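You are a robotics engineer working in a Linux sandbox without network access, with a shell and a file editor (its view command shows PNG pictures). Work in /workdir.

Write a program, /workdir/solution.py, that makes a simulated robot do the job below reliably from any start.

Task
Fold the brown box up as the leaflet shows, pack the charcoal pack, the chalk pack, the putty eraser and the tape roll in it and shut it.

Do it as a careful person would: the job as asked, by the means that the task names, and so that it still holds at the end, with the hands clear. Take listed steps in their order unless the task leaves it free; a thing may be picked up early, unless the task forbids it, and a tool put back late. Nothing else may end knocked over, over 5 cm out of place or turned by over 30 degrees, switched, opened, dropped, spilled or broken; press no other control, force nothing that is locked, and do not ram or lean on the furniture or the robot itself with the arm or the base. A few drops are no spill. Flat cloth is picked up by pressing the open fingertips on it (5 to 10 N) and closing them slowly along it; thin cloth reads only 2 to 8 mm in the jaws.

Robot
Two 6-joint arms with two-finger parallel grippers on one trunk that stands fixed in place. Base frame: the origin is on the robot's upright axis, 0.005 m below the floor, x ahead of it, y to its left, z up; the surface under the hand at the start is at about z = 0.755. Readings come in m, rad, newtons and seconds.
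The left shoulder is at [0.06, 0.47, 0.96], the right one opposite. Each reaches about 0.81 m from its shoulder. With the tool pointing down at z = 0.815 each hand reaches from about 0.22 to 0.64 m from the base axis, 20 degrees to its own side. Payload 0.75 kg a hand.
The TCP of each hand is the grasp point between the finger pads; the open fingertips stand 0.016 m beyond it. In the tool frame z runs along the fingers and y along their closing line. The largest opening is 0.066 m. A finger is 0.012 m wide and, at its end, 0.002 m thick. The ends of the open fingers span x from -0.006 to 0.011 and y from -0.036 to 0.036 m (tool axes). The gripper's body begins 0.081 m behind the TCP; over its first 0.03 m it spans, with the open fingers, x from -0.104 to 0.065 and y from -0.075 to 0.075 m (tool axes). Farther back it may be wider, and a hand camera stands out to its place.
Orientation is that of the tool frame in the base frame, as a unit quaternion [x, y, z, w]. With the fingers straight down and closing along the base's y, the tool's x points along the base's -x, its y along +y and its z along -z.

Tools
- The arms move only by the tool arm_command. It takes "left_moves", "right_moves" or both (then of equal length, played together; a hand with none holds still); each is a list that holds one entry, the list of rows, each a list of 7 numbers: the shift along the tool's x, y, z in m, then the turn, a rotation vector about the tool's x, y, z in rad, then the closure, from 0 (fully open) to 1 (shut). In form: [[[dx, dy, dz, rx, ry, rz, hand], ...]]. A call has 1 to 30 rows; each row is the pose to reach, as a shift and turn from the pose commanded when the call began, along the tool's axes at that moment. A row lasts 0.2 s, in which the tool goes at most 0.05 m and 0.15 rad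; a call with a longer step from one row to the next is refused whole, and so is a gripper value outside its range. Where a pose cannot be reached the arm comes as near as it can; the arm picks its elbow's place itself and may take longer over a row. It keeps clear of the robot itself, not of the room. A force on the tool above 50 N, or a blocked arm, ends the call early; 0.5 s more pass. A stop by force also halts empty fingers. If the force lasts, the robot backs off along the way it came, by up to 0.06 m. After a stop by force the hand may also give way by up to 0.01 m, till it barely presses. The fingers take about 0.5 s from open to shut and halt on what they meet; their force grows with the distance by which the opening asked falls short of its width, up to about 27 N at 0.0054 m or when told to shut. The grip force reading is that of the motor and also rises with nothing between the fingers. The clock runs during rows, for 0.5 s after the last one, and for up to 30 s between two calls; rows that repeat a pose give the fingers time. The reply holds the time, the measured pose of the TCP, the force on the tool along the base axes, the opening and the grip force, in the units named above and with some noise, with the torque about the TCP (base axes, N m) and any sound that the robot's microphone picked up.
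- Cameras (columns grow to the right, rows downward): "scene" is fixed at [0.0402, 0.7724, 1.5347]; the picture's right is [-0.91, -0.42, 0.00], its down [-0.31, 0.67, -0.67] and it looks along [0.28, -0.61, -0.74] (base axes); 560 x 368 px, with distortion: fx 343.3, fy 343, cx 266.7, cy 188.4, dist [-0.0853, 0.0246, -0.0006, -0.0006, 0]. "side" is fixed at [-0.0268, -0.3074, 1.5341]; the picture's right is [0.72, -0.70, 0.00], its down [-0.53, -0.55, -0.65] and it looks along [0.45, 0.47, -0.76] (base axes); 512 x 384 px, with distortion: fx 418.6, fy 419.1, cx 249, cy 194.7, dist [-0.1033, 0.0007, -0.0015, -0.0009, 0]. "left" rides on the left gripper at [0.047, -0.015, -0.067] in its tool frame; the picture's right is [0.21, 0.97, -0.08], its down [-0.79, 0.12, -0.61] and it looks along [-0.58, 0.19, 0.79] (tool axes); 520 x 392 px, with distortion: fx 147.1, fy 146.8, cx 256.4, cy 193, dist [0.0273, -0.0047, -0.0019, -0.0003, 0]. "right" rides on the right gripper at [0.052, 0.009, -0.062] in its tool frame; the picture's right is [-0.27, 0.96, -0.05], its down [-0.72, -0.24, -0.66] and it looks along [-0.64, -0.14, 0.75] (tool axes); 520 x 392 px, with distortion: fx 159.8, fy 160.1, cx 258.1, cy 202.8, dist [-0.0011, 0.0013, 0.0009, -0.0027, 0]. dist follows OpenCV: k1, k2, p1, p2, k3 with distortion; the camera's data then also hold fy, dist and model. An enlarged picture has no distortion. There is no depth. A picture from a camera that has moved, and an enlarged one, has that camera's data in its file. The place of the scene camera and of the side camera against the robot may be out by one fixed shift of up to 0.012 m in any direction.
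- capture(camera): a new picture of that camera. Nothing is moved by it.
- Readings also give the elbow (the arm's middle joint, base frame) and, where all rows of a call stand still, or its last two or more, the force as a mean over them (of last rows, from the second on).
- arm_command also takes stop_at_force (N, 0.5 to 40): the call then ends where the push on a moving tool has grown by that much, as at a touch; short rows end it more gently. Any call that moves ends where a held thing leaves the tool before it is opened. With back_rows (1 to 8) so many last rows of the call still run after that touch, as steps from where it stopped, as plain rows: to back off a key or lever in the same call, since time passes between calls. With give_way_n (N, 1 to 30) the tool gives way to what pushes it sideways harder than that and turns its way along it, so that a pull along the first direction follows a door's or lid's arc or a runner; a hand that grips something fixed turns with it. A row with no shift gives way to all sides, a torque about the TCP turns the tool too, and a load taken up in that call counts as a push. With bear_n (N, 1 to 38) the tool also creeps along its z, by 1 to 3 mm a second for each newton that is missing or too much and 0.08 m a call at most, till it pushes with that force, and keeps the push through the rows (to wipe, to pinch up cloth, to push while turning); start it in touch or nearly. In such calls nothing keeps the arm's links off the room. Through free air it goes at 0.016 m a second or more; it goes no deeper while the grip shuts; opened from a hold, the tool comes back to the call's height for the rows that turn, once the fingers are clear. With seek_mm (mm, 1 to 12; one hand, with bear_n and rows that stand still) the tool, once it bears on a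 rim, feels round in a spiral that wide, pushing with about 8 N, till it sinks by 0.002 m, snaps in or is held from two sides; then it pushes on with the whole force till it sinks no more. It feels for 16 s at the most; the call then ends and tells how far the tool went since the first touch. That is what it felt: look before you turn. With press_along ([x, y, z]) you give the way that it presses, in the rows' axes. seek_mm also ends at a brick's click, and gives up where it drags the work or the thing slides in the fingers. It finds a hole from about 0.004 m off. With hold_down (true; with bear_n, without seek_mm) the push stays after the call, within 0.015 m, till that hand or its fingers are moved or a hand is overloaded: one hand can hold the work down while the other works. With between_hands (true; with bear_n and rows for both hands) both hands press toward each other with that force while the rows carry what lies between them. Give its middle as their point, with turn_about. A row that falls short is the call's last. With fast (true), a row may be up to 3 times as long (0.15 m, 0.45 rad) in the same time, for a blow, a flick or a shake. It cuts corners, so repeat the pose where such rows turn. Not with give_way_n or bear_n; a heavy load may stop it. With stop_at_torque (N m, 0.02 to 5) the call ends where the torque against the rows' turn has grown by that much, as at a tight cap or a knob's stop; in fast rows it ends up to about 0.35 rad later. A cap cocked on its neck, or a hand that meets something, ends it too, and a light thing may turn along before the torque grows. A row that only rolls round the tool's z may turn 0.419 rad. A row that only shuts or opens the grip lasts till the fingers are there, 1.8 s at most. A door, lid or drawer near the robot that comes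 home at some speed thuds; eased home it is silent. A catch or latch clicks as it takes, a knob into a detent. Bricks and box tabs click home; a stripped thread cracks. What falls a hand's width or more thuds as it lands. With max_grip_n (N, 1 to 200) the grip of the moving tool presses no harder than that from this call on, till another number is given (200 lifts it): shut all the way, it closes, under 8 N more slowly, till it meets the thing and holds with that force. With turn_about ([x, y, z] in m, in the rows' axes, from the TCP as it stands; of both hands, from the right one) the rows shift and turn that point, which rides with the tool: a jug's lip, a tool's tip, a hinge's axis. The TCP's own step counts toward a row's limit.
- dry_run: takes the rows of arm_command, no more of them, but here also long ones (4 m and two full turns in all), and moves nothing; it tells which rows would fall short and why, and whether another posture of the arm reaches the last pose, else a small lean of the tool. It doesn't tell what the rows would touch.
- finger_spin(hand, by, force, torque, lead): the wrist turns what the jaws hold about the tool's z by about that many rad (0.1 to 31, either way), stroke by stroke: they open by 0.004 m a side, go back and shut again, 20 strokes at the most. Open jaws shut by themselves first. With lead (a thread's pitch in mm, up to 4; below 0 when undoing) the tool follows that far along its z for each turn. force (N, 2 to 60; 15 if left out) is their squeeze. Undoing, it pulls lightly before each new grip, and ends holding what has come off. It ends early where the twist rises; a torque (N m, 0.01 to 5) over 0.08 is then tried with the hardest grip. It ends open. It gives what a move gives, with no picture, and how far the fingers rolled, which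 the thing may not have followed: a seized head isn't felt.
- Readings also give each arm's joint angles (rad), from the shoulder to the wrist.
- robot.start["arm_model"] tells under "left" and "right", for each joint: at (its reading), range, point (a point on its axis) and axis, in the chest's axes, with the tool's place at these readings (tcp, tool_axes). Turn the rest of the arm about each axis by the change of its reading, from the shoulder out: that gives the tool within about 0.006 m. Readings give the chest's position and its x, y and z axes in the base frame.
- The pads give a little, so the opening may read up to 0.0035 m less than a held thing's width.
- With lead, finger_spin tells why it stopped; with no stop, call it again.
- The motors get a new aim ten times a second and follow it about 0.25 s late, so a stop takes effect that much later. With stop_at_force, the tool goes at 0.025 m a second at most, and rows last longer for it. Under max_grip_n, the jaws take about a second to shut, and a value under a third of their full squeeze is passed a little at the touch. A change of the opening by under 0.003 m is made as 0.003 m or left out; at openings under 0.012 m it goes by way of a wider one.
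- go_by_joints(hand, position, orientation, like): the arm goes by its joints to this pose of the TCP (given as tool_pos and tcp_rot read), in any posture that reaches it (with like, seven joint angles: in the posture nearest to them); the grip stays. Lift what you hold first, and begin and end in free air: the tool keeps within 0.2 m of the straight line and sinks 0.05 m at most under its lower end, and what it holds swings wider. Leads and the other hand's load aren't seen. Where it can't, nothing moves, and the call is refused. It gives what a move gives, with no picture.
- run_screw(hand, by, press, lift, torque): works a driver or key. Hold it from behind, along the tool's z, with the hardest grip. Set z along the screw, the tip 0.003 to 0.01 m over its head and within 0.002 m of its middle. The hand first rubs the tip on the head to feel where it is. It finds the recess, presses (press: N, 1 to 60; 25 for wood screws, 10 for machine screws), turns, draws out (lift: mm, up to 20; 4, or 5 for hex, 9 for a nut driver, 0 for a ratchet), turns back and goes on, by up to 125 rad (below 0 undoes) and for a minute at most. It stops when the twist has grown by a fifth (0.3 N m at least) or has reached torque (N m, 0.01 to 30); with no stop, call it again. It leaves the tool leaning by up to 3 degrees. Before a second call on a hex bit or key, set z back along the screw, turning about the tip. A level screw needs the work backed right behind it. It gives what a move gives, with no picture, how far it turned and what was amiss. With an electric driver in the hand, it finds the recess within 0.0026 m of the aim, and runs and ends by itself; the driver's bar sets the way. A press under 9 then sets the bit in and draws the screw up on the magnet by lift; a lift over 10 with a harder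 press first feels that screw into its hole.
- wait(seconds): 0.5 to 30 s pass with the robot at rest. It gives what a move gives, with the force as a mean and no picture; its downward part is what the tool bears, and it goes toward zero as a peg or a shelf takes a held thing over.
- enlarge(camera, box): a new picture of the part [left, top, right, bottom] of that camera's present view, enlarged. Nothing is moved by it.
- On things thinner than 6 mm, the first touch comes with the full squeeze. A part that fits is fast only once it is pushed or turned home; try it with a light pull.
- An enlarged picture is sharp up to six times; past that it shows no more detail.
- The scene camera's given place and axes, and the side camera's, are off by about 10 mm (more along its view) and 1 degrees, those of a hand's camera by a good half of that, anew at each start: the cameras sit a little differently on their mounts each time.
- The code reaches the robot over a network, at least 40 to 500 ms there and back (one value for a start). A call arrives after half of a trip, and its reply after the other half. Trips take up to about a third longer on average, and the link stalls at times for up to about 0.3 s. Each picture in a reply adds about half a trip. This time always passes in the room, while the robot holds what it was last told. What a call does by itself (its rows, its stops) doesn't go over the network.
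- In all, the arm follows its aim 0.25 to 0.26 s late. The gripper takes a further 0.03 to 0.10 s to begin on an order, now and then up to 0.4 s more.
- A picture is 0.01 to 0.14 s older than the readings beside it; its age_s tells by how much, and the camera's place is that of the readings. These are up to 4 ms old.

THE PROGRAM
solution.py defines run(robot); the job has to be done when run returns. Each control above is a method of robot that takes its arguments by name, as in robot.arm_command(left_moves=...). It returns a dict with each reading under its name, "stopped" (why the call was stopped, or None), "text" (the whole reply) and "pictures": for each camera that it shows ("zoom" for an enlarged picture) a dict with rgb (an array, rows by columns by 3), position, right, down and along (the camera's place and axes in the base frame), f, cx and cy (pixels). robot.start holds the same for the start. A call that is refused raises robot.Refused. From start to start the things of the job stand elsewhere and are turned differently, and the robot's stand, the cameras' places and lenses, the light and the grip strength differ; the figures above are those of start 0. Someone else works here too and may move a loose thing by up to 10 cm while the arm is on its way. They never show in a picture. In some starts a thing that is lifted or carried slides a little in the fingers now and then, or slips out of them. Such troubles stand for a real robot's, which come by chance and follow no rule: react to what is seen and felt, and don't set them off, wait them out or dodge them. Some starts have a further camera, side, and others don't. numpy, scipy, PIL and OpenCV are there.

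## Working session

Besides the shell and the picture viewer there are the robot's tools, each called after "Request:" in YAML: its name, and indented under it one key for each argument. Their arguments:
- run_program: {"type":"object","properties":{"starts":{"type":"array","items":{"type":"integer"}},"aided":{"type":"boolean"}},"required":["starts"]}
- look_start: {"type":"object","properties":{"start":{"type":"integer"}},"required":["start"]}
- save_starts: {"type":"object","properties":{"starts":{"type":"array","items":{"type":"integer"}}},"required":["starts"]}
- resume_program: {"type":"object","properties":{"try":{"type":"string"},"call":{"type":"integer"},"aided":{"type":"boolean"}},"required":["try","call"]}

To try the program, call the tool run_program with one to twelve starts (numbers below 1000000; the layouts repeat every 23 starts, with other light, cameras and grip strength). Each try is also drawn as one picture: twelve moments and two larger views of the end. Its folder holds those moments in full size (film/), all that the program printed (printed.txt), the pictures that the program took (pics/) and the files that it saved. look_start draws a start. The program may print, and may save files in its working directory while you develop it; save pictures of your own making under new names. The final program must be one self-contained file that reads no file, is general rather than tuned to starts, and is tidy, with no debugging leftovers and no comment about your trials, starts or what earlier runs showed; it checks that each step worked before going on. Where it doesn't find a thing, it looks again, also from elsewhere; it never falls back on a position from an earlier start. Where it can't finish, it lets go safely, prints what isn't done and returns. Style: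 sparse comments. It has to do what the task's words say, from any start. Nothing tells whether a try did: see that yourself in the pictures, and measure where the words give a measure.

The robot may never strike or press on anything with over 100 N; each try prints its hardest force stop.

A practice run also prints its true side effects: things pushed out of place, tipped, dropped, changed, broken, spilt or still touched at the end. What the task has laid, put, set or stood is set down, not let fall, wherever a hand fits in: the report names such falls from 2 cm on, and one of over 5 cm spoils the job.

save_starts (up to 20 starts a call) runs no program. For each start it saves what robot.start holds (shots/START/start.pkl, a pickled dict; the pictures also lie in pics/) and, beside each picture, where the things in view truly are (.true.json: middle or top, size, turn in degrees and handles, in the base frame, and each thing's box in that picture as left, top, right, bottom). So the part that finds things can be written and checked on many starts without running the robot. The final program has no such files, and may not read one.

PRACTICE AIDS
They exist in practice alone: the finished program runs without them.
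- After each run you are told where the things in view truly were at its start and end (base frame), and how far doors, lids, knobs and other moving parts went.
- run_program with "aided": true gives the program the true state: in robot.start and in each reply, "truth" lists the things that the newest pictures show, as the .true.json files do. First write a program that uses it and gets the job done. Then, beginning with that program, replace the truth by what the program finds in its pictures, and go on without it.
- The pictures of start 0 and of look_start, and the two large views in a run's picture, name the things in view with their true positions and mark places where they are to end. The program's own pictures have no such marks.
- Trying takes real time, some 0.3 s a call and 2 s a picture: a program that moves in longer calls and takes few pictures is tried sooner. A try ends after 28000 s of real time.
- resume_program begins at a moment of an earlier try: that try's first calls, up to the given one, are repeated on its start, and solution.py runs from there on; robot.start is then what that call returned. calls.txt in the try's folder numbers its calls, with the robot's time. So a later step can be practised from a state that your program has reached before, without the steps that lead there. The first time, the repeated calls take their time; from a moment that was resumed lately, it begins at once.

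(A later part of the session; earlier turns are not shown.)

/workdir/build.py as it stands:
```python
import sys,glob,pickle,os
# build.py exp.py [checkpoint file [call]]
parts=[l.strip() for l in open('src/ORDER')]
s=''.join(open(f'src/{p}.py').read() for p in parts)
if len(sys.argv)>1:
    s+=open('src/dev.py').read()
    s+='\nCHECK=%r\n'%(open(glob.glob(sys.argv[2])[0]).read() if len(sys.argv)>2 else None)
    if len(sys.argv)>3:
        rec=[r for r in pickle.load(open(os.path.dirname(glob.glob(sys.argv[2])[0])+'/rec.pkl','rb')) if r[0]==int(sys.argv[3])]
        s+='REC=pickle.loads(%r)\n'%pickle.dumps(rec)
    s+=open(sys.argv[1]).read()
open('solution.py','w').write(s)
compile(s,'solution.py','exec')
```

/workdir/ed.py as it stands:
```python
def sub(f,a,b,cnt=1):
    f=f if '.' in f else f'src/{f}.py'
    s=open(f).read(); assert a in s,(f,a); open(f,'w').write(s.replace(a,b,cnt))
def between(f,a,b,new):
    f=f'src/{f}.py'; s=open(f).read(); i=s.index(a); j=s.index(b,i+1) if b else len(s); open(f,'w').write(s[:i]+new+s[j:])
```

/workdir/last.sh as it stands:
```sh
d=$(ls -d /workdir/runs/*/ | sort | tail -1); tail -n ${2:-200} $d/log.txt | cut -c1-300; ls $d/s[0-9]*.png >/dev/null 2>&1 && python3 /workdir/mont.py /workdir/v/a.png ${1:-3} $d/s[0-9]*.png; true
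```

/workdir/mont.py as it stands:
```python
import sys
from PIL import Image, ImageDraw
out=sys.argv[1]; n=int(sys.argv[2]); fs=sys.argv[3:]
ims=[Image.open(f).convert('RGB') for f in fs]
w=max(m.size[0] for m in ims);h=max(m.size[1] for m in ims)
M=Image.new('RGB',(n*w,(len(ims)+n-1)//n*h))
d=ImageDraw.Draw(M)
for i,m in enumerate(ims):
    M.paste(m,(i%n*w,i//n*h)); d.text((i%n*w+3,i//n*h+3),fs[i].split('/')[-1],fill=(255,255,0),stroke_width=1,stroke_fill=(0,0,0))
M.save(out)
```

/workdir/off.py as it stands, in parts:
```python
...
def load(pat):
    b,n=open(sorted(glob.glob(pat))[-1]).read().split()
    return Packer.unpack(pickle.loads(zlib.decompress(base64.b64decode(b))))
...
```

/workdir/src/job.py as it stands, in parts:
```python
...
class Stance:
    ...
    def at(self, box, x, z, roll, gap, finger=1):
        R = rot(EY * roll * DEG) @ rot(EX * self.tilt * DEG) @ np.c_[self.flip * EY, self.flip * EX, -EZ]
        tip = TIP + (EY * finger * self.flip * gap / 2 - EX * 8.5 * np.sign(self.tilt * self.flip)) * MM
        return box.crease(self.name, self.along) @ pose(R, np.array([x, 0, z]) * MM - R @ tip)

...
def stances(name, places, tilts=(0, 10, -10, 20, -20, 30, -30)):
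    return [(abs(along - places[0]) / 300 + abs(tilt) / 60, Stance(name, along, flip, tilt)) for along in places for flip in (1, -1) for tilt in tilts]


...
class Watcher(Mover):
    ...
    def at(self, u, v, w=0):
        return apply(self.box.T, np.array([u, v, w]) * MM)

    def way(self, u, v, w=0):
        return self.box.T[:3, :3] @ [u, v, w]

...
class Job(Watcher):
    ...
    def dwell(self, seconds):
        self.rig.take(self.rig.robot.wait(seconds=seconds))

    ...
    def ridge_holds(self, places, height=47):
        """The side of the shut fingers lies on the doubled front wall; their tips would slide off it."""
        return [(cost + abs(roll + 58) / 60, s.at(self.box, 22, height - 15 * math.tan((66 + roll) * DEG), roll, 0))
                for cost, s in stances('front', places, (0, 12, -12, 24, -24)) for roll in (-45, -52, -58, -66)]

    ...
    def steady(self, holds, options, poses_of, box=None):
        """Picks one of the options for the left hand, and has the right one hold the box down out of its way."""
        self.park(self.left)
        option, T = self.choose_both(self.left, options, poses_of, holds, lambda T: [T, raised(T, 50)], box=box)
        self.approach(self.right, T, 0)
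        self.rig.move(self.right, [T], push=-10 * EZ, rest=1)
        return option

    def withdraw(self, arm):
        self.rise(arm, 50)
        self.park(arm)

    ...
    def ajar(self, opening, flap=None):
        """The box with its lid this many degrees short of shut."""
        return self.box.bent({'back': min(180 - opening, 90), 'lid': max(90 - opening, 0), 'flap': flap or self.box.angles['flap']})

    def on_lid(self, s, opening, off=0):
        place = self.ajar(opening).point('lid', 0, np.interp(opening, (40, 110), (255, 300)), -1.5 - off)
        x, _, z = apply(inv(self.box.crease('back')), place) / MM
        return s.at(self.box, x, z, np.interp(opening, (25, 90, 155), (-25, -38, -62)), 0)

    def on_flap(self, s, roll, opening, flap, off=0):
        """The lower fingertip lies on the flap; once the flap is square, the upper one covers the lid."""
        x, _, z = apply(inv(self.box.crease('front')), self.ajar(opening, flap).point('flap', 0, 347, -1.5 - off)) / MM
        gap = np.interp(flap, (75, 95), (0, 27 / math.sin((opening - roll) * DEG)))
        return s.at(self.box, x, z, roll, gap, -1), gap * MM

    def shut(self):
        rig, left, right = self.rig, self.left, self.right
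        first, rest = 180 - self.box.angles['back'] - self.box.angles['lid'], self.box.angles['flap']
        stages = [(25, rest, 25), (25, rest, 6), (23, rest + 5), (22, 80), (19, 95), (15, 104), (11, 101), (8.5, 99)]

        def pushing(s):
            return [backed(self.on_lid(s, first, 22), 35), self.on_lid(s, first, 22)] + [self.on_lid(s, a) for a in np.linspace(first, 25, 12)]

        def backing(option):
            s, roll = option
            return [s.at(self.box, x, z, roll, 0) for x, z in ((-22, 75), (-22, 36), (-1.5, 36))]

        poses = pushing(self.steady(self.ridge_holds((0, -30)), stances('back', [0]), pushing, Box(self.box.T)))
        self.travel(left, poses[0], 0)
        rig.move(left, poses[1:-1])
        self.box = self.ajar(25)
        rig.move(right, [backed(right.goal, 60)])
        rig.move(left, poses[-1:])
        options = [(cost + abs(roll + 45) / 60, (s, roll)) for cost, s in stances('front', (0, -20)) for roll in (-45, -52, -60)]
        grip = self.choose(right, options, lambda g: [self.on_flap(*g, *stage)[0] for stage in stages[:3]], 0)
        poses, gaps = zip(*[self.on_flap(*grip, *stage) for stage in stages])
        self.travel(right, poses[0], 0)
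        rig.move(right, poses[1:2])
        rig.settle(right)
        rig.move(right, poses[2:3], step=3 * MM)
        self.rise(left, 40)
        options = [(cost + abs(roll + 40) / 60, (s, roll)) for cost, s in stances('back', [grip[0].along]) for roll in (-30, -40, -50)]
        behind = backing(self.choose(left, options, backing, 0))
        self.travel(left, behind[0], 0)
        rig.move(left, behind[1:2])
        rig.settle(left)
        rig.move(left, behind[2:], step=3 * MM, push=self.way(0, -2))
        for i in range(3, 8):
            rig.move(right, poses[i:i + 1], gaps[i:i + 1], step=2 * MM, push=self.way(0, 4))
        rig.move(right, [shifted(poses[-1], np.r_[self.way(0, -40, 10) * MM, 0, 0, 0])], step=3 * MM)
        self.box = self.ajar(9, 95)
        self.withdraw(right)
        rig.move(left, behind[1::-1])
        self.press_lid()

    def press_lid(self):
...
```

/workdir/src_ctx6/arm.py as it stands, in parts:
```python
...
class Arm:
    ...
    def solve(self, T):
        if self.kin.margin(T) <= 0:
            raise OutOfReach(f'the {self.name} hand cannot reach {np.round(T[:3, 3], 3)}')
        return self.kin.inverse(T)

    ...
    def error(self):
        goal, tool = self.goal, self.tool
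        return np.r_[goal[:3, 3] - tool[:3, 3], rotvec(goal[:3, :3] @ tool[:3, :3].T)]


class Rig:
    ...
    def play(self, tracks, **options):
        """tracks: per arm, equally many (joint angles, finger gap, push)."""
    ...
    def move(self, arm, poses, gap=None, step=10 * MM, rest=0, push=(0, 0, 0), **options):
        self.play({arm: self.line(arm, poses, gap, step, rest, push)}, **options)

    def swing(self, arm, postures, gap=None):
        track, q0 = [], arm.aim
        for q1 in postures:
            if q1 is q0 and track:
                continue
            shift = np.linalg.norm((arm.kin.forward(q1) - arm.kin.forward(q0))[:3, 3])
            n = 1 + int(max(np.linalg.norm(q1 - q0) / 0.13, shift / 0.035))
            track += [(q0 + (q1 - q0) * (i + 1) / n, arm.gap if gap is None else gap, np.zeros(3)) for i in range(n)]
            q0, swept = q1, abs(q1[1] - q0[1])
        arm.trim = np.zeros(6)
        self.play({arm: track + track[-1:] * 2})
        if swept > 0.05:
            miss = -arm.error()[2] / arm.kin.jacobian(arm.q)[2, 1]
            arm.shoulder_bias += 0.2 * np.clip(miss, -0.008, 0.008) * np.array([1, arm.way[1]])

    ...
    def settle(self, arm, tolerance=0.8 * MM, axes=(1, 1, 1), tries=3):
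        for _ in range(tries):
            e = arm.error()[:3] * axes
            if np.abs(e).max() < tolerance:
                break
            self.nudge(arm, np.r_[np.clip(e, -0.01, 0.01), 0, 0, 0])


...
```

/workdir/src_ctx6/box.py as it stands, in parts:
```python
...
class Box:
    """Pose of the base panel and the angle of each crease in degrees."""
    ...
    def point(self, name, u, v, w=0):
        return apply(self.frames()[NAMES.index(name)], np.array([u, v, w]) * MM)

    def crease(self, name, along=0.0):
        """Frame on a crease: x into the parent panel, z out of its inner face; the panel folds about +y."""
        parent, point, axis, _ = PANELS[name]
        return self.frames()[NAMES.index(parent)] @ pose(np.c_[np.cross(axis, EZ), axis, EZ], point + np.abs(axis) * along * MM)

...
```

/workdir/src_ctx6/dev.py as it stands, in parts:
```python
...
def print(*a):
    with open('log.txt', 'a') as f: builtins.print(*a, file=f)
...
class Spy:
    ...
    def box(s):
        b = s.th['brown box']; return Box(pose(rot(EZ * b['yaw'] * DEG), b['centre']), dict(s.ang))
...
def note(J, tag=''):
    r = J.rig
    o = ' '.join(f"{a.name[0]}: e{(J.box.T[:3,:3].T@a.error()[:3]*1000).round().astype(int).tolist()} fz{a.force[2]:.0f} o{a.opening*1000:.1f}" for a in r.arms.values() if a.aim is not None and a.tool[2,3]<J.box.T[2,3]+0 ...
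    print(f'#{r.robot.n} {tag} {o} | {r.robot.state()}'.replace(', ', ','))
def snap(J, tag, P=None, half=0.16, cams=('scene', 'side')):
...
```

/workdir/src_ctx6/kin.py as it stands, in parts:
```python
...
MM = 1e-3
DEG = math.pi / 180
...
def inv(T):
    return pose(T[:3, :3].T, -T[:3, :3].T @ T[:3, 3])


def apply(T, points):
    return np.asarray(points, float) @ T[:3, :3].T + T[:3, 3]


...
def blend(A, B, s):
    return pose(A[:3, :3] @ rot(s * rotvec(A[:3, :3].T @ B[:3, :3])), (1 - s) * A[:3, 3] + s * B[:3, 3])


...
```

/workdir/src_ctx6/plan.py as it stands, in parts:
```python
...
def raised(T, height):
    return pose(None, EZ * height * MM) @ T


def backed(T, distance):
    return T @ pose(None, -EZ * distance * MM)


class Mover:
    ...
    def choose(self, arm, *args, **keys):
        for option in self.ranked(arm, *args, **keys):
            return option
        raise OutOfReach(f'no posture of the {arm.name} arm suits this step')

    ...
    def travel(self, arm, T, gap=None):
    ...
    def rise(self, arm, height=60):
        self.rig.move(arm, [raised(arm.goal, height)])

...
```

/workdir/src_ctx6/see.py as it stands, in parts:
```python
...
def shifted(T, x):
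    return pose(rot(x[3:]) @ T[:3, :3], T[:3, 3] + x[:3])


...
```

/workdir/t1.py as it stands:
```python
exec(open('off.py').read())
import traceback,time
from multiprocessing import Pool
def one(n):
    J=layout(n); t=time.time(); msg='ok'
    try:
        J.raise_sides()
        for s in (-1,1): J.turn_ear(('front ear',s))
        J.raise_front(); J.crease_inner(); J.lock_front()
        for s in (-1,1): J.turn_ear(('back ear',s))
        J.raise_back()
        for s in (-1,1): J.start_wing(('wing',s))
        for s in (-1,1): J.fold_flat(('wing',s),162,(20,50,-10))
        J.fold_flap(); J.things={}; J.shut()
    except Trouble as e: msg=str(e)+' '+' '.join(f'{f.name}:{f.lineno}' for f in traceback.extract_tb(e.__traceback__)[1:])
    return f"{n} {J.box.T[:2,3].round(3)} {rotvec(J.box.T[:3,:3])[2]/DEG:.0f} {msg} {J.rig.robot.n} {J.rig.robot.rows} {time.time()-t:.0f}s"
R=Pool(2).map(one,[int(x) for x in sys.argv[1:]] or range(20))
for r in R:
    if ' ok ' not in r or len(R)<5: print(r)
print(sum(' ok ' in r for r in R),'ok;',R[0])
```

View /workdir/runs/053_start0/film.png

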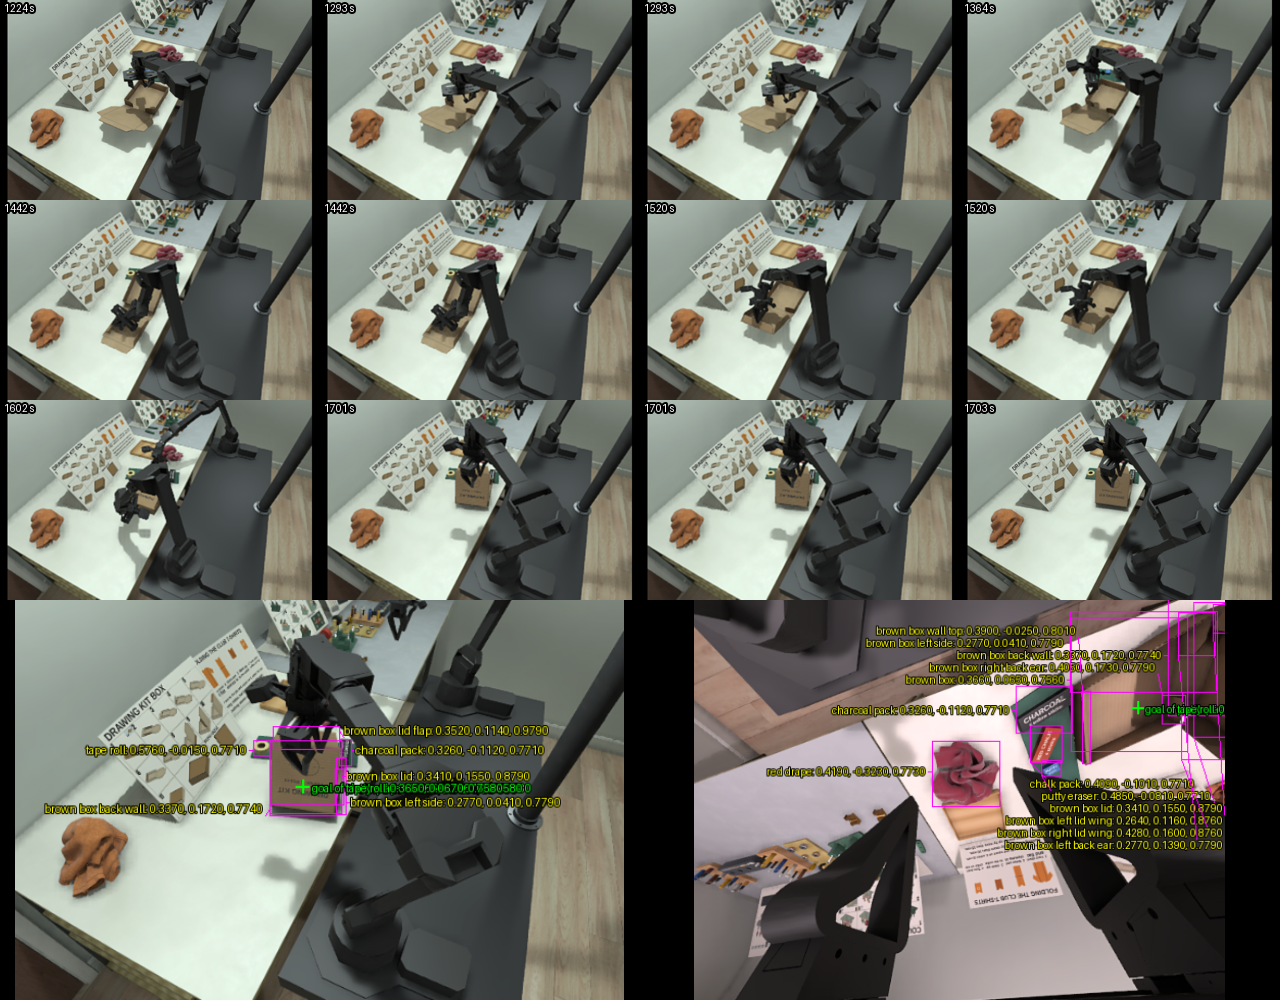

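```bash
cd /workdir && cat > /tmp/p.py <<'E'
from ed import *
sub('arm','''    def swing(self''','''    def steer(self, goals, steps=3):
        """A short move of several hands against a springy load that also makes up for their last miss. goals: per arm (pose, gap, push)."""
        for arm in goals:
            arm.trim[:3] += 0.8 * np.clip(arm.error()[:3], -6 * MM, 6 * MM)
        self.play({arm: [(arm.solve(blend(arm.goal, T, s)), arm.gap + s * (gap - arm.gap), arm.push + s * (push - arm.push))
                         for s in np.arange(1, steps + 1) / steps] for arm, (T, gap, push) in goals.items()})

    def swing(self''')
sub('job','''stages = [(25, rest, 25), (25, rest, 6), (23, rest + 5), (22, 80), (19, 95), (15, 104), (11, 101), (8.5, 99)]''','''stages = [(25, rest, 25), (25, rest, 10), (24, rest + 4)]''')
sub('job','''        poses, gaps = zip(*[self.on_flap(*grip, *stage) for stage in stages])
''','''        poses = [self.on_flap(*grip, *stage)[0] for stage in stages]
''')
between('job','''        rig.move(left, behind[2:], step=3 * MM, push''','''        self.box = self.ajar(9, 95)''','''        rig.move(left, behind[2:], step=3 * MM)
        for opening, flap in [*zip(np.linspace(24, 17, 9), np.linspace(rest + 6, 106, 9)), (16, 107), (14, 107), (12, 106), (10, 104), (8.5, 102)]:
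            push = self.way(0, 5.5 * min((flap - rest) / (100 - rest), 1))
            rig.steer({right: (*self.on_flap(*grip, opening, flap), push), left: (behind[2], 0, -push)})
        rig.steer({right: (*self.on_flap(*grip, 8.5, 92), np.zeros(3)), left: (behind[2], 0, np.zeros(3))})
        rig.move(right, [shifted(right.goal, np.r_[self.way(0, -40, 10) * MM, 0, 0, 0])], step=3 * MM)
''')
sub('job','np.interp(flap, (75, 95)','np.interp(flap, (72, 90)')
E
PYTHONPATH=. python3 /tmp/p.py && python3 t1.py 0 1 && cat > src/e3.py <<'E'
def experiment(J,rig,L,R,spy):
    steer=Rig.steer
    def f(s,g,**k):
        steer(s,g,**k); note(J)
    Rig.steer=f
    pl=Job.press_lid
    def g(J): snap(J,'in',J.at(0,0,50),0.16,('side',)); note(J,'in'); assert spy.ang['lid']>70; pl(J)
    Job.press_lid=g
    J.shut(); note(J); J.dwell(30); snap(J,'end',J.at(0,0,50),0.16); note(J); print(spy.ang)
E
python3 build.py src/e3.py 'runs/053_start0/ck_flap.txt'
```

```text
0 [0.395 0.115] 0 ok 340 3372 5s
1 [0.395 0.115] 5 ok 341 3378 6s
2 ok; 0 [0.395 0.115] 0 ok 340 3372 5s
```

Request:
resume_program:
  try: "053_start0"
  call: 595
  aided: true

```text
start 0: the program ran to its end; ended at 1645 s after 46 calls; force stops 0; side effects: none; picture: runs/054_start0/film.png
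truly, at the start (base frame, m): brown box middle [0.468, 0.219, 0.756], turned 13.0 degrees; charcoal pack middle [0.326, -0.111, 0.771], turned 107.0 degrees; brown box inside top [0.468, 0.221, 0.758], turned 13.0 degrees; chalk pack middle [0.409, -0.101, 0.771], turned 160.0 degrees; putty eraser middle [0.484, -0.08, 0.771], turned 111.0 degrees; tape roll middle [0.576, -0.013, 0.771], turned -128.0 degrees; narrow green board middle [0.447, -0.073, 0.758], turned 108.0 degrees; red drape middle [0.419, -0.323, 0.773], its own corners [[0.386, -0.309, 0.755], [0.342, -0.379, 0.772], [0.495, -0.379, 0.755], [0.438, -0.234, 0.755]], 28% lying open; brown box left side middle [0.357, 0.193, 0.756], turned to 0.0 degrees (shut 90.0, open 0.0); brown box left front ear middle [0.386, 0.074, 0.756], turned to -0.0 degrees (shut 90.0, open 0.0); brown box left back ear middle [0.33, 0.308, 0.756], turned to 0.0 degrees (shut 90.0, open 0.0); brown box inner wall middle [0.508, 0.053, 0.756], turned to 0.0 degrees (shut 90.0, open 0.0); brown box front wall middle [0.496, 0.103, 0.756], turned to -0.0 degrees (shut 90.0, open 0.0); brown box wall top middle [0.502, 0.078, 0.756], turned to -0.0 degrees (shut 90.0, open 0.0); brown box back wall middle [0.44, 0.335, 0.756], turned to -0.0 degrees (shut 90.0, open 0.0); brown box left lid wing middle [0.311, 0.425, 0.756], turned to 0.0 degrees (shut 90.0, open 0.0)
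truly, at the end (base frame, m): brown box middle [0.384, 0.09, 0.756], turned 3.0 degrees; charcoal pack middle [0.326, -0.111, 0.771], turned 107.0 degrees; brown box inside top [0.383, 0.091, 0.758], turned 3.0 degrees; chalk pack middle [0.409, -0.101, 0.771], turned 160.0 degrees; putty eraser middle [0.484, -0.08, 0.771], turned 111.0 degrees; tape roll middle [0.576, -0.013, 0.771], turned -128.0 degrees; brown box lid middle [0.377, 0.224, 0.881], turned to 36.0 degrees (shut 90.0, open 0.0); brown box back wall middle [0.378, 0.201, 0.773], turned to 48.8 degrees (shut 90.0, open 0.0); brown box right lid wing middle [0.463, 0.211, 0.886], turned to 97.8 degrees (shut 90.0, open 0.0); brown box right back ear middle [0.445, 0.187, 0.779], turned to 88.3 degrees (shut 90.0, open 0.0); brown box left lid wing middle [0.293, 0.203, 0.886], turned to 97.0 degrees (shut 90.0, open 0.0); brown box left back ear middle [0.313, 0.181, 0.779], turned to 87.5 degrees (shut 90.0, open 0.0); brown box lid flap middle [0.378, 0.218, 0.983], turned to 59.4 degrees (shut 90.0, open 0.0); brown box right side middle [0.475, 0.094, 0.779], turned to 89.4 degrees (shut 90.0, open 0.0); brown box left side middle [0.292, 0.085, 0.779], turned to 89.7 degrees (shut 90.0, open 0.0); brown box wall top middle [0.388, -0.004, 0.801], turned to 86.5 degrees (shut 90.0, open 0.0)
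truly, parts that move: brown box left side turns from 90 (shut) to 0 (open) degrees: 0 at the start, 0 to 89.7 on the way, 89.7 at the end; brown box left front ear turns from 90 (shut) to 0 (open) degrees: -0 at the start, -0 to 89.6 on the way, 89.6 at the end; brown box left back ear turns from 90 (shut) to 0 (open) degrees: 0 at the start, 0 to 89.8 on the way, 87.5 at the end; brown box inner wall turns from 90 (shut) to 0 (open) degrees: 0 at the start, 0 to 92.5 on the way, 92.5 at the end; brown box front wall turns from 90 (shut) to 0 (open) degrees: -0 at the start, -0 to 89.4 on the way, 89.4 at the end; brown box wall top turns from 90 (shut) to 0 (open) degrees: -0 at the start, -0 to 86.6 on the way, 86.5 at the end; brown box back wall turns from 90 (shut) to 0 (open) degrees: -0 at the start, -0 to 90.5 on the way, 48.8 at the end; brown box left lid wing turns from 90 (shut) to 0 (open) degrees: 0 at the start, 0 to 97 on the way, 97 at the end
```

```bash
cd /workdir && ./last.sh 3
```

```text
#622  l: e[1,1,4] fz0 o0.0 r: e[-1,-3,-2] fz5 o0.0 | box [392,117,756] 0 t0 front=89 top=86 inner=92 back=90 lid=65 flap=72 fe-=90 be-=90 w-=97 be+=90
#623  l: e[3,4,3] fz1 o0.0 r: e[3,1,2] fz5 o0.0 | box [389,114,756] -1 t0 lid=68 flap=78 w+=98
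#624  l: e[3,3,2] fz-0 o0.0 r: e[3,-1,-1] fz4 o5.0 | box [388,114,756] -1 t0 back=88 flap=89
#625  l: e[5,4,1] fz-7 o0.0 r: e[8,-5,2] fz4 o13.6 | box [387,93,757] 1 t0 back=59 lid=36 be-=88
#626  l: e[3,4,-1] fz-4 o0.0 r: e[5,-4,0] fz3 o22.5 | box [387,93,758] 1 t1 
#627  l: e[0,3,-3] fz-4 o0.0 r: e[4,-3,-1] fz3 o29.5 | box [387,93,758] 1 t1 
#628  l: e[1,3,-4] fz-0 o0.0 r: e[3,-2,-1] fz3 o29.5 | box [387,93,759] 1 t1 
#629  l: e[0,4,-4] fz2 o0.0 r: e[3,-3,0] fz4 o29.5 | box [387,93,759] 1 t2 s+=89
#630  l: e[-2,3,-5] fz4 o0.0 r: e[2,-1,-1] fz5 o29.5 | box [387,93,759] 1 t2 
#631  l: e[-1,1,-1] fz5 o0.0 r: e[2,0,1] fz4 o29.5 | box [384,90,756] 3 t0 back=56
#632  l: e[0,0,0] fz4 o0.0 r: e[0,4,5] fz4 o29.5 | box [384,90,756] 3 t0 
#633  l: e[1,0,0] fz3 o0.0 r: e[-2,1,0] fz5 o32.6 | box [384,90,756] 3 t0 back=52
#634  l: e[1,0,0] fz4 o0.0 r: e[-2,-1,-3] fz5 o32.6 | box [384,90,756] 3 t0 
#635  l: e[0,-1,1] fz3 o0.0 r: e[0,0,0] fz5 o32.6 | box [384,90,756] 3 t0 
#636  l: e[-10,-21,6] fz5 o0.0 r: e[-19,15,1] fz-9 o32.6 | box [384,90,756] 3 t0 back=49
#641 in l: e[-11,-21,6] fz-10 o0.0 | box [384,90,756] 3 t0 flap=59 s-=90
Traceback (most recent call last):
  File "solution.py", line 1636, in run
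    try: experiment(J, J.rig, J.rig.left, J.rig.right, spy)
         ~~~~~~~~~~^^^^^^^^^^^^^^^^^^^^^^^^^^^^^^^^^^^^^^^^
  File "solution.py", line 1715, in experiment
    J.shut(); note(J); J.dwell(30); snap(J,'end',J.at(0,0,50),0.16); note(J); print(spy.ang)
    ~~~~~~^^
  File "solution.py", line 1526, in shut
    self.press_lid()
    ~~~~~~~~~~~~~~^^
  File "solution.py", line 1713, in g
    def g(J): snap(J,'in',J.at(0,0,50),0.16,('side',)); note(J,'in'); assert spy.ang['lid']>70; pl(J)
                                                                             ^^^^^^^^^^^^^^^^^
AssertionError

CHECKPOINT end call 641
```

```bash
cd /workdir && cat > /tmp/p.py <<'E'
from ed import *
between('job','    def on_flap(self','    def press_lid','''    def on_flap(self, s, roll, opening, flap, off=0):
        """The lower fingertip lies on the flap, the upper one covers the lid."""
        x, _, z = apply(inv(self.box.crease('front')), self.ajar(opening, flap).point('flap', 0, 346, -1.5 - off)) / MM
        gap = (22 * math.sin(flap * DEG) + np.interp(flap, (75, 90), (5, 2))) / math.sin((opening - roll) * DEG)
        return s.at(self.box, x, z, roll, gap, -1), gap * MM

    def shut(self):
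        rig, left, right = self.rig, self.left, self.right
        first, rest = 180 - self.box.angles['back'] - self.box.angles['lid'], self.box.angles['flap']

        def pushing(s):
            return [backed(self.on_lid(s, first, 22), 35), self.on_lid(s, first, 22)] + [self.on_lid(s, a) for a in (*np.linspace(first, 40, 10), 20)]

        def catching(grip):
            return [self.on_flap(*grip, *stage)[0] for stage in ((24, rest, 20), (23, rest, 6), (19, rest + 3))]

        def backing(option):
            s, roll = option
            return [s.at(self.box, x, z, roll, 0) for x, z in ((-22, 75), (-22, 36), (-2.5, 36))]

        poses = pushing(self.steady(self.ridge_holds((0, -30)), stances('back', [0]), pushing, Box(self.box.T)))
        self.travel(left, poses[0], 0)
        rig.move(left, poses[1:-1])
        rig.move(right, [raised(right.goal, 12), backed(raised(right.goal, 12), 60)], step=5 * MM)
        rig.move(left, poses[-1:], step=5 * MM)
        self.box = self.ajar(20)
        grip = self.choose(right, [(cost - roll / 25, (s, roll)) for cost, s in stances('front', (0, -20), (0, 10, -10)) for roll in range(-20, -61, -5)], catching, 35 * MM)
        poses = catching(grip)
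        self.travel(right, poses[0], self.on_flap(*grip, 19, rest)[1])
        rig.move(right, poses[1:2])
        rig.settle(right)
        rig.move(right, poses[2:], step=3 * MM)
        self.rise(left, 40)
        options = [(cost + abs(roll + 40) / 60, (s, roll)) for cost, s in stances('back', [grip[0].along]) for roll in (-30, -40, -50)]
        behind = backing(self.choose(left, options, backing, 0))
        self.travel(left, behind[0], 0)
        rig.move(left, behind[1:2])
        rig.settle(left)
        rig.move(left, behind[2:], step=3 * MM)
        for opening, flap in [*zip(np.linspace(19, 16, 8), np.linspace(rest + 6, 106, 8)), (15, 107), (13.5, 107), (12, 106), (10, 104), (8, 102)]:
            push = self.way(0, 3.5 * min((flap - rest) / (100 - rest), 1))
            rig.steer({right: (*self.on_flap(*grip, opening, flap), push), left: (behind[2], 0, -push)})
        rig.move(left, behind[1::-1], step=5 * MM)
        rig.move(right, [shifted(right.goal, np.r_[self.way(0, -30, 25) * MM, 0, 0, 0])], step=3 * MM)
        self.box = self.ajar(9, 95)
        self.withdraw(right)
        self.press_lid()

''')
E
PYTHONPATH=. python3 /tmp/p.py && cat > /tmp/q.py <<'E'
s=open('t1.py').read()
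s=s.replace("def one(n):","of=Job.on_flap\ndef spy_of(J,s,roll,*a): J.last=(s.along,s.flip,s.tilt,roll); return of(J,s,roll,*a)\nJob.on_flap=spy_of\ndef one(n):").replace("{msg}","{msg} {getattr(J,'last','')}").replace("len(R)<5","1")
exec(s)
E
python3 /tmp/q.py
```

```text
0 [0.395 0.115] 0 ok (0, -1, 0, -35) 340 3435 6s
1 [0.395 0.115] 5 ok (0, 1, 0, -35) 339 3395 6s
2 [0.4  0.11] 0 ok (0, -1, 0, -35) 341 3459 5s
3 [0.4  0.11] 0 ok (0, 1, 0, -35) 339 3405 5s
4 [0.4  0.11] 0 ok (0, -1, 0, -35) 341 3450 5s
5 [0.4  0.11] 0 ok (0, 1, 0, -35) 341 3437 5s
6 [0.4  0.11] 0 ok (0, 1, 0, -35) 338 3389 5s
7 [0.405 0.165] -5 ok (0, -1, 0, -35) 354 3547 6s
8 [0.4  0.11] 0 ok (0, -1, 0, -35) 341 3465 6s
9 [0.4  0.11] 0 ok (0, -1, 0, -35) 339 3426 5s
10 [0.42 0.15] 10 ok (-20, -1, 0, -30) 341 3467 6s
11 [0.4  0.11] 0 ok (0, -1, 0, -35) 340 3449 5s
12 [0.4  0.14] -5 ok (0, 1, 0, -35) 351 3482 6s
13 [0.405 0.11 ] -5 ok (0, -1, 0, -35) 351 3551 6s
14 [0.4  0.17] 15 ok (0, -1, -10, -30) 365 3647 6s
15 [0.4  0.11] 0 ok (0, -1, 0, -35) 340 3410 5s
16 [0.4  0.11] 0 ok (0, -1, 0, -35) 352 3555 6s
17 [0.4   0.165] 10 ok (-20, 1, 0, -30) 351 3530 6s
18 [0.4  0.11] 0 ok (0, -1, 0, -35) 340 3424 5s
19 [0.4  0.11] 0 ok (0, -1, 0, -35) 352 3554 6s
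20 ok; 0 [0.395 0.115] 0 ok (0, -1, 0, -35) 340 3435 6s
```

```bash
cd /workdir && sed -i 's|cost - roll / 25|cost - roll / 12|' src/job.py && python3 /tmp/q.py 0 7 && python3 build.py src/e3.py 'runs/053_start0/ck_flap.txt'
```

```text
0 [0.395 0.115] 0 ok (-20, -1, 0, -30) 339 3431 6s
7 [0.405 0.165] -5 ok (-20, 1, 0, -30) 353 3510 6s
2 ok; 0 [0.395 0.115] 0 ok (-20, -1, 0, -30) 339 3431 6s
```

Request:
resume_program:
  try: "053_start0"
  call: 595
  aided: true

```text
start 0: the program ran to its end; ended at 1730 s after 60 calls; force stops 0; side effects: none; picture: runs/055_start0/film.png
truly, at the start (base frame, m): brown box middle [0.468, 0.219, 0.756], turned 13.0 degrees; charcoal pack middle [0.326, -0.111, 0.771], turned 107.0 degrees; brown box inside top [0.468, 0.221, 0.758], turned 13.0 degrees; chalk pack middle [0.409, -0.101, 0.771], turned 160.0 degrees; putty eraser middle [0.484, -0.08, 0.771], turned 111.0 degrees; tape roll middle [0.576, -0.013, 0.771], turned -128.0 degrees; narrow green board middle [0.447, -0.073, 0.758], turned 108.0 degrees; red drape middle [0.419, -0.323, 0.773], its own corners [[0.386, -0.309, 0.755], [0.342, -0.379, 0.772], [0.495, -0.379, 0.755], [0.438, -0.234, 0.755]], 28% lying open; brown box left side middle [0.357, 0.193, 0.756], turned to 0.0 degrees (shut 90.0, open 0.0); brown box left front ear middle [0.386, 0.074, 0.756], turned to -0.0 degrees (shut 90.0, open 0.0); brown box left back ear middle [0.33, 0.308, 0.756], turned to 0.0 degrees (shut 90.0, open 0.0); brown box inner wall middle [0.508, 0.053, 0.756], turned to 0.0 degrees (shut 90.0, open 0.0); brown box front wall middle [0.496, 0.103, 0.756], turned to -0.0 degrees (shut 90.0, open 0.0); brown box wall top middle [0.502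, 0.078, 0.756], turned to -0.0 degrees (shut 90.0, open 0.0); brown box back wall middle [0.44, 0.335, 0.756], turned to -0.0 degrees (shut 90.0, open 0.0); brown box left lid wing middle [0.311, 0.425, 0.756], turned to 0.0 degrees (shut 90.0, open 0.0)
truly, at the end (base frame, m): brown box middle [0.395, 0.116, 0.756], turned 2.0 degrees; charcoal pack middle [0.326, -0.111, 0.771], turned 107.0 degrees; brown box inside top [0.395, 0.118, 0.758], turned 2.0 degrees; chalk pack middle [0.409, -0.101, 0.771], turned 160.0 degrees; putty eraser middle [0.484, -0.08, 0.771], turned 111.0 degrees; tape roll middle [0.576, -0.013, 0.771], turned -128.0 degrees; brown box left back ear middle [0.326, 0.207, 0.779], turned to 89.4 degrees (shut 90.0, open 0.0); brown box back wall middle [0.392, 0.213, 0.779], turned to 87.4 degrees (shut 90.0, open 0.0); red drape middle [0.419, -0.323, 0.773], its own corners [[0.386, -0.309, 0.755], [0.342, -0.379, 0.772], [0.495, -0.379, 0.755], [0.438, -0.234, 0.755]], 28% lying open; brown box left lid wing middle [0.31, 0.118, 0.78], turned to 96.5 degrees (shut 90.0, open 0.0); brown box left side middle [0.304, 0.113, 0.779], turned to 89.7 degrees (shut 90.0, open 0.0); brown box lid middle [0.395, 0.123, 0.798], turned to 94.7 degrees (shut 90.0, open 0.0); brown box right back ear middle [0.458, 0.211, 0.779], turned to 89.4 degrees (shut 90.0, open 0.0); brown box right lid wing middle [0.48, 0.123, 0.78], turned to 97.5 degrees (shut 90.0, open 0.0); brown box wall top middle [0.398, 0.022, 0.801], turned to 86.5 degrees (shut 90.0, open 0.0); brown box left front ear middle [0.335, 0.021, 0.779], turned to 89.6 degrees (shut 90.0, open 0.0)
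truly, parts that move: brown box left side turns from 90 (shut) to 0 (open) degrees: 0 at the start, 0 to 89.7 on the way, 89.7 at the end; brown box left front ear turns from 90 (shut) to 0 (open) degrees: -0 at the start, -0 to 89.6 on the way, 89.6 at the end; brown box left back ear turns from 90 (shut) to 0 (open) degrees: 0 at the start, 0 to 89.9 on the way, 89.4 at the end; brown box inner wall turns from 90 (shut) to 0 (open) degrees: 0 at the start, 0 to 92.6 on the way, 92.6 at the end; brown box front wall turns from 90 (shut) to 0 (open) degrees: -0 at the start, -0 to 90.6 on the way, 89.4 at the end; brown box wall top turns from 90 (shut) to 0 (open) degrees: -0 at the start, -0 to 86.6 on the way, 86.5 at the end; brown box back wall turns from 90 (shut) to 0 (open) degrees: -0 at the start, -0 to 90.5 on the way, 87.4 at the end; brown box left lid wing turns from 90 (shut) to 0 (open) degrees: 0 at the start, 0 to 97 on the way, 96.5 at the end
```

```bash
cd /workdir && ./last.sh 3
```

```text
#623  l: e[-2,1,1] fz0 o0.0 r: e[0,-2,0] fz1 o32.2 | box [392,118,756] 0 t0 front=89 top=86 inner=92 back=90 lid=70 flap=71 s-=90 be-=90 w-=97 be+=90
#624  l: e[0,2,1] fz0 o0.0 r: e[1,-1,-2] fz3 o35.4 | box [392,117,756] 1 t0 flap=77
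#625  l: e[0,2,1] fz-2 o0.0 r: e[0,0,-2] fz5 o35.6 | box [392,117,756] 1 t0 flap=83
#626  l: e[2,2,2] fz-7 o0.0 r: e[2,-2,1] fz4 o35.6 | box [392,117,756] 1 t0 lid=73 flap=88
#627  l: e[4,1,1] fz-1 o0.0 r: e[1,-3,0] fz4 o33.0 | box [391,117,756] 1 t0 back=88 flap=94
#628  l: e[5,1,1] fz-0 o0.0 r: e[1,-1,-1] fz4 o33.0 | box [391,117,757] 2 t0 
#629  l: e[0,1,-2] fz-2 o0.0 r: e[1,0,0] fz5 o33.3 | box [393,116,758] 0 t1 lid=76 flap=100
#630  l: e[0,1,-2] fz-2 o0.0 r: e[1,-1,0] fz4 o31.9 | box [393,116,758] 0 t1 back=86 lid=78 flap=109
#631  l: e[0,1,-2] fz-0 o0.0 r: e[2,-1,1] fz7 o32.1 | box [393,116,758] 0 t1 
#632  l: e[-1,1,-3] fz1 o0.0 r: e[4,-1,2] fz4 o33.6 | box [392,115,756] -1 t0 lid=81 flap=110
#633  l: e[-2,1,-3] fz3 o0.0 r: e[3,-1,0] fz6 o33.5 | box [393,114,756] -1 t0 
#634  l: e[-2,1,-3] fz3 o0.0 r: e[-2,2,3] fz5 o36.5 | box [396,115,756] 1 t0 lid=85 flap=100
#635  l: e[-1,1,-2] fz5 o0.0 r: e[-2,1,0] fz6 o39.8 | box [396,116,756] 1 t0 flap=96
#640 in l: e[-4,-13,3] fz-9 o0.0 | box [396,115,756] 2 t0 flap=90 s+=89 w+=98
#652   | box [395,116,756] 2 t0 lid=95 fe-=90
#655   | box [395,116,756] 2 t0 
{'flap': 84.9, ('wing', -1): 96.5, 'lid': 94.7, ('wing', 1): 97.5, 'back': 87.4, ('back ear', -1): 89.4, ('back ear', 1): 89.4, ('side', -1): 89.7, ('side', 1): 89.5, 'top': 86.5, 'inner': 92.6, 'front': 89.4, ('front ear', -1): 89.6}
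CHECKPOINT end call 655
```

View /workdir/v/a.png

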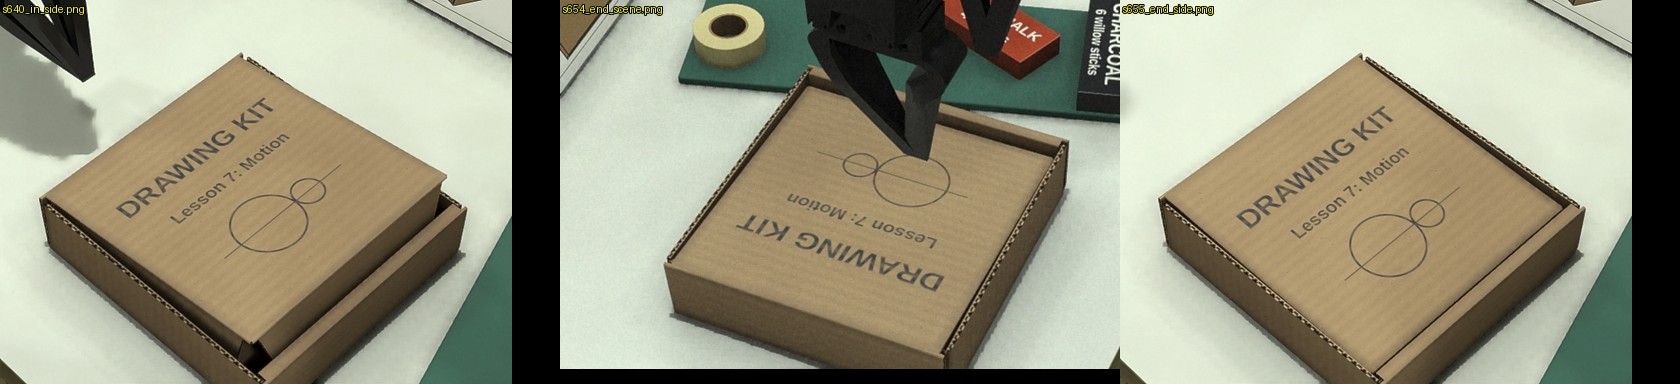

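```bash
cd /workdir
python3 - <<'E'
import json,glob,numpy as np
for n in range(20):
    th={}
    for f in glob.glob(f'shots/{n}/pics/*.true.json'):
        for t in json.load(open(f))['things']: th[t['name']]=t
    out=[]
    for k in ('charcoal pack','chalk pack','putty eraser','tape roll'):
        t=th.get(k)
        if not t: out.append(k[:4]+' ?'); continue
        c=np.array(t['centre']); dr=c[:2]-[.06,-.47]; dl=c[:2]-[.06,.47]
        a=abs((t['yaw']-np.degrees(np.arctan2(dr[1],dr[0]))+90)%180-90)
        out.append(f"{k[:4]} {c[0]*100:.0f},{c[1]*100:.0f} r{np.linalg.norm(dr)*100:.0f}/{a:.0f} l{np.linalg.norm(dl)*100:.0f}"+('T' if t['tilt'] else ''))
    print(n,' | '.join(out), [k for k in th if not k.startswith('brown') and k not in ('charcoal pack','chalk pack','putty eraser','tape roll','narrow green board','red drape')])
E
```

```text
0 char 33,-11 r45/54 l64 | chal 41,-10 r51/67 l67 | putt 48,-8 r58/68 l69 | tape 58,-1 r69/10 l71 []
1 char 59,-4 r69/48 l74 | chal 52,-6 r62/28 l70 | putt 45,-5 r57/60 l65 | tape 37,-4 r52/77 l60 []
2 char 48,-27 r46/60 l85 | chal 39,-24 r40/54 l79 | putt 33,-24 r36/2 l76 | tape 28,-20 r35/58 l70 []
3 char 56,-10 r62/46 l76 | chal 48,-12 r55/42 l73 | putt 42,-10 r51/27 l67 | tape 33,-13 r43/20 l66 ['wooden tray']
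4 char 55,-16 r58/30 l79 | chal 49,-14 r54/41 l75 | putt 39,-14 r46/41 l69 | tape 32,-17 r40/43 l69 []
5 char 60,-5 r68/41 l75 | chal 53,-5 r63/48 l70 | putt 45,-5 r57/16 l65 | tape 35,-6 r50/67 l61 ['half bush']
6 char 60,-16 r62/48 l83 | chal 49,-16 r53/83 l76 | putt 41,-18 r45/2 l74 | tape 33,-19 r39/25 l71 []
7 char 59,-7 r66/48 l76 | chal 50,-7 r60/41 l70 | putt 44,-3 r58/84 l63 | tape 34,-1 r54/25 l56 []
8 char 33,-24 r35/70 l76 | chal 41,-24 r42/1 l79 | putt 50,-23 r51/61 l83 | tape 56,-23 r56/67 l86 []
9 char 57,-14 r61/65 l79 | chal 47,-14 r53/67 l74 | putt 41,-16 r47/75 l72 | tape 32,-16 r41/55 l68 ['wooden tray']
10 char 66,-15 r68/74 l86 | chal 59,-19 r60/31 l85 | putt 52,-18 r55/55 l80 | tape 46,-20 r48/45 l77 []
11 char 55,-21 r55/17 l84 | chal 48,-18 r51/41 l77 | putt 38,-16 r45/63 l71 | tape 32,-15 r41/47 l68 []
12 char 58,-10 r64/41 l77 | chal 52,-7 r61/12 l71 | putt 44,-4 r58/57 l64 | tape 38,-4 r54/48 l60 []
13 char 60,-11 r65/66 l79 | chal 53,-10 r60/80 l74 | putt 44,-9 r54/14 l67 | tape 38,-6 r51/1 l62 ['half bush']
14 char 60,5 r75/83 l69 | chal 52,1 r67/67 l66 | putt 44,0 r61/78 l60 | tape 39,-4 r54/56 l61 []
15 char 56,-12 r61/73 l77 | chal 48,-12 r55/37 l73 | putt 43,-10 r52/40 l68 | tape 36,-9 r48/69 l64 []
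16 char 56,-16 r59/44 l80 | chal 48,-15 r53/69 l75 | putt 42,-17 r47/11 l73 | tape 33,-17 r41/23 l69 ['half bush', 'bearing bed']
17 char 62,4 r75/68 l71 | chal 55,-0 r68/39 l68 | putt 48,-3 r60/24 l65 | tape 41,-4 r55/65 l62 []
18 char 60,-21 r61/75 l87 | chal 51,-20 r52/61 l81 | putt 45,-17 r49/64 l75 | tape 38,-21 r41/9 l75 []
19 char 54,-11 r60/49 l76 | chal 47,-10 r55/12 l70 | putt 37,-8 r50/18 l64 | tape 29,-12 r42/19 l64 []
```

```bash
cd /workdir && sed -n 1,100p src/kin.py | grep -n "def \|^import\|^from\|HAND\|^[A-Z]" ; sed -n '/def inverse/,$p' src/kin.py; ls runs/*/survey.pkl
```

```text
1:import math
2:import re
3:from collections import namedtuple
5:import cv2
6:import numpy as np
7:from scipy import ndimage
8:from scipy.optimize import least_squares
9:from scipy.spatial.transform import Rotation
11:MM = 1e-3
12:DEG = math.pi / 180
13:EX, EY, EZ = np.eye(3)
16:def unit(v):
20:def rot(vector):
24:def rotvec(R):
28:def pose(R=None, p=(0, 0, 0)):
36:def inv(T):
40:def apply(T, points):
44:def turn_about(point, vector):
49:def wrap(angle, period=2 * math.pi):
53:def blend(A, B, s):
58:    UPPER, CRANK, FORE, HAND = 0.305853, 0.195953, 0.3, 0.199744
61:    def __init__(self, model, chest):
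66:    def chain(self, q):
75:        return pose(hand @ self.TOOL, wrist + hand[:, 0] * self.HAND), axes, points
77:    def forward(self, q):
80:    def jacobian(self, q):
84:    def inverse(self, T):
86:        d = T[:3, 3] - T[:3, 2] * self.HAND - self.shoulder
98:    def margin(self, T):
    def inverse(self, T):
        s = self.sense
        d = T[:3, 3] - T[:3, 2] * self.HAND - self.shoulder
        span = np.linalg.norm(d)
        a, b = self.UPPER, self.FORE
        if not 0.05 < span < a + b - 1e-4:
            return None
        heading = math.atan2(d[1], d[0])
        upper = math.atan2(math.hypot(d[0], d[1]), d[2]) - math.acos((a * a + span ** 2 - b * b) / (2 * a * span))
        bend = math.acos((span ** 2 - a * a - b * b) / (2 * a * b))
        W = (rot(EZ * heading) @ rot(EY * (upper + bend - math.pi / 2))).T @ T[:3, :3] @ self.TOOL.T
        return np.array([s * heading, upper - self.CRANK, bend + self.CRANK, s * math.atan2(W[1, 0], -W[2, 0]),
                         math.acos(np.clip(W[0, 0], -1, 1)), s * math.atan2(W[0, 1], W[0, 2])])

    def margin(self, T):
        q = self.inverse(T)
        return -1.0 if q is None else min((q - self.low).min(), (self.high - q).min(), q[2] - self.CRANK - 0.15, q[4] - 0.15)
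runs/032_start0/survey.pkl
runs/032_start14/survey.pkl
runs/032_start5/survey.pkl
runs/045_start0/survey.pkl
runs/045_start2/survey.pkl
```

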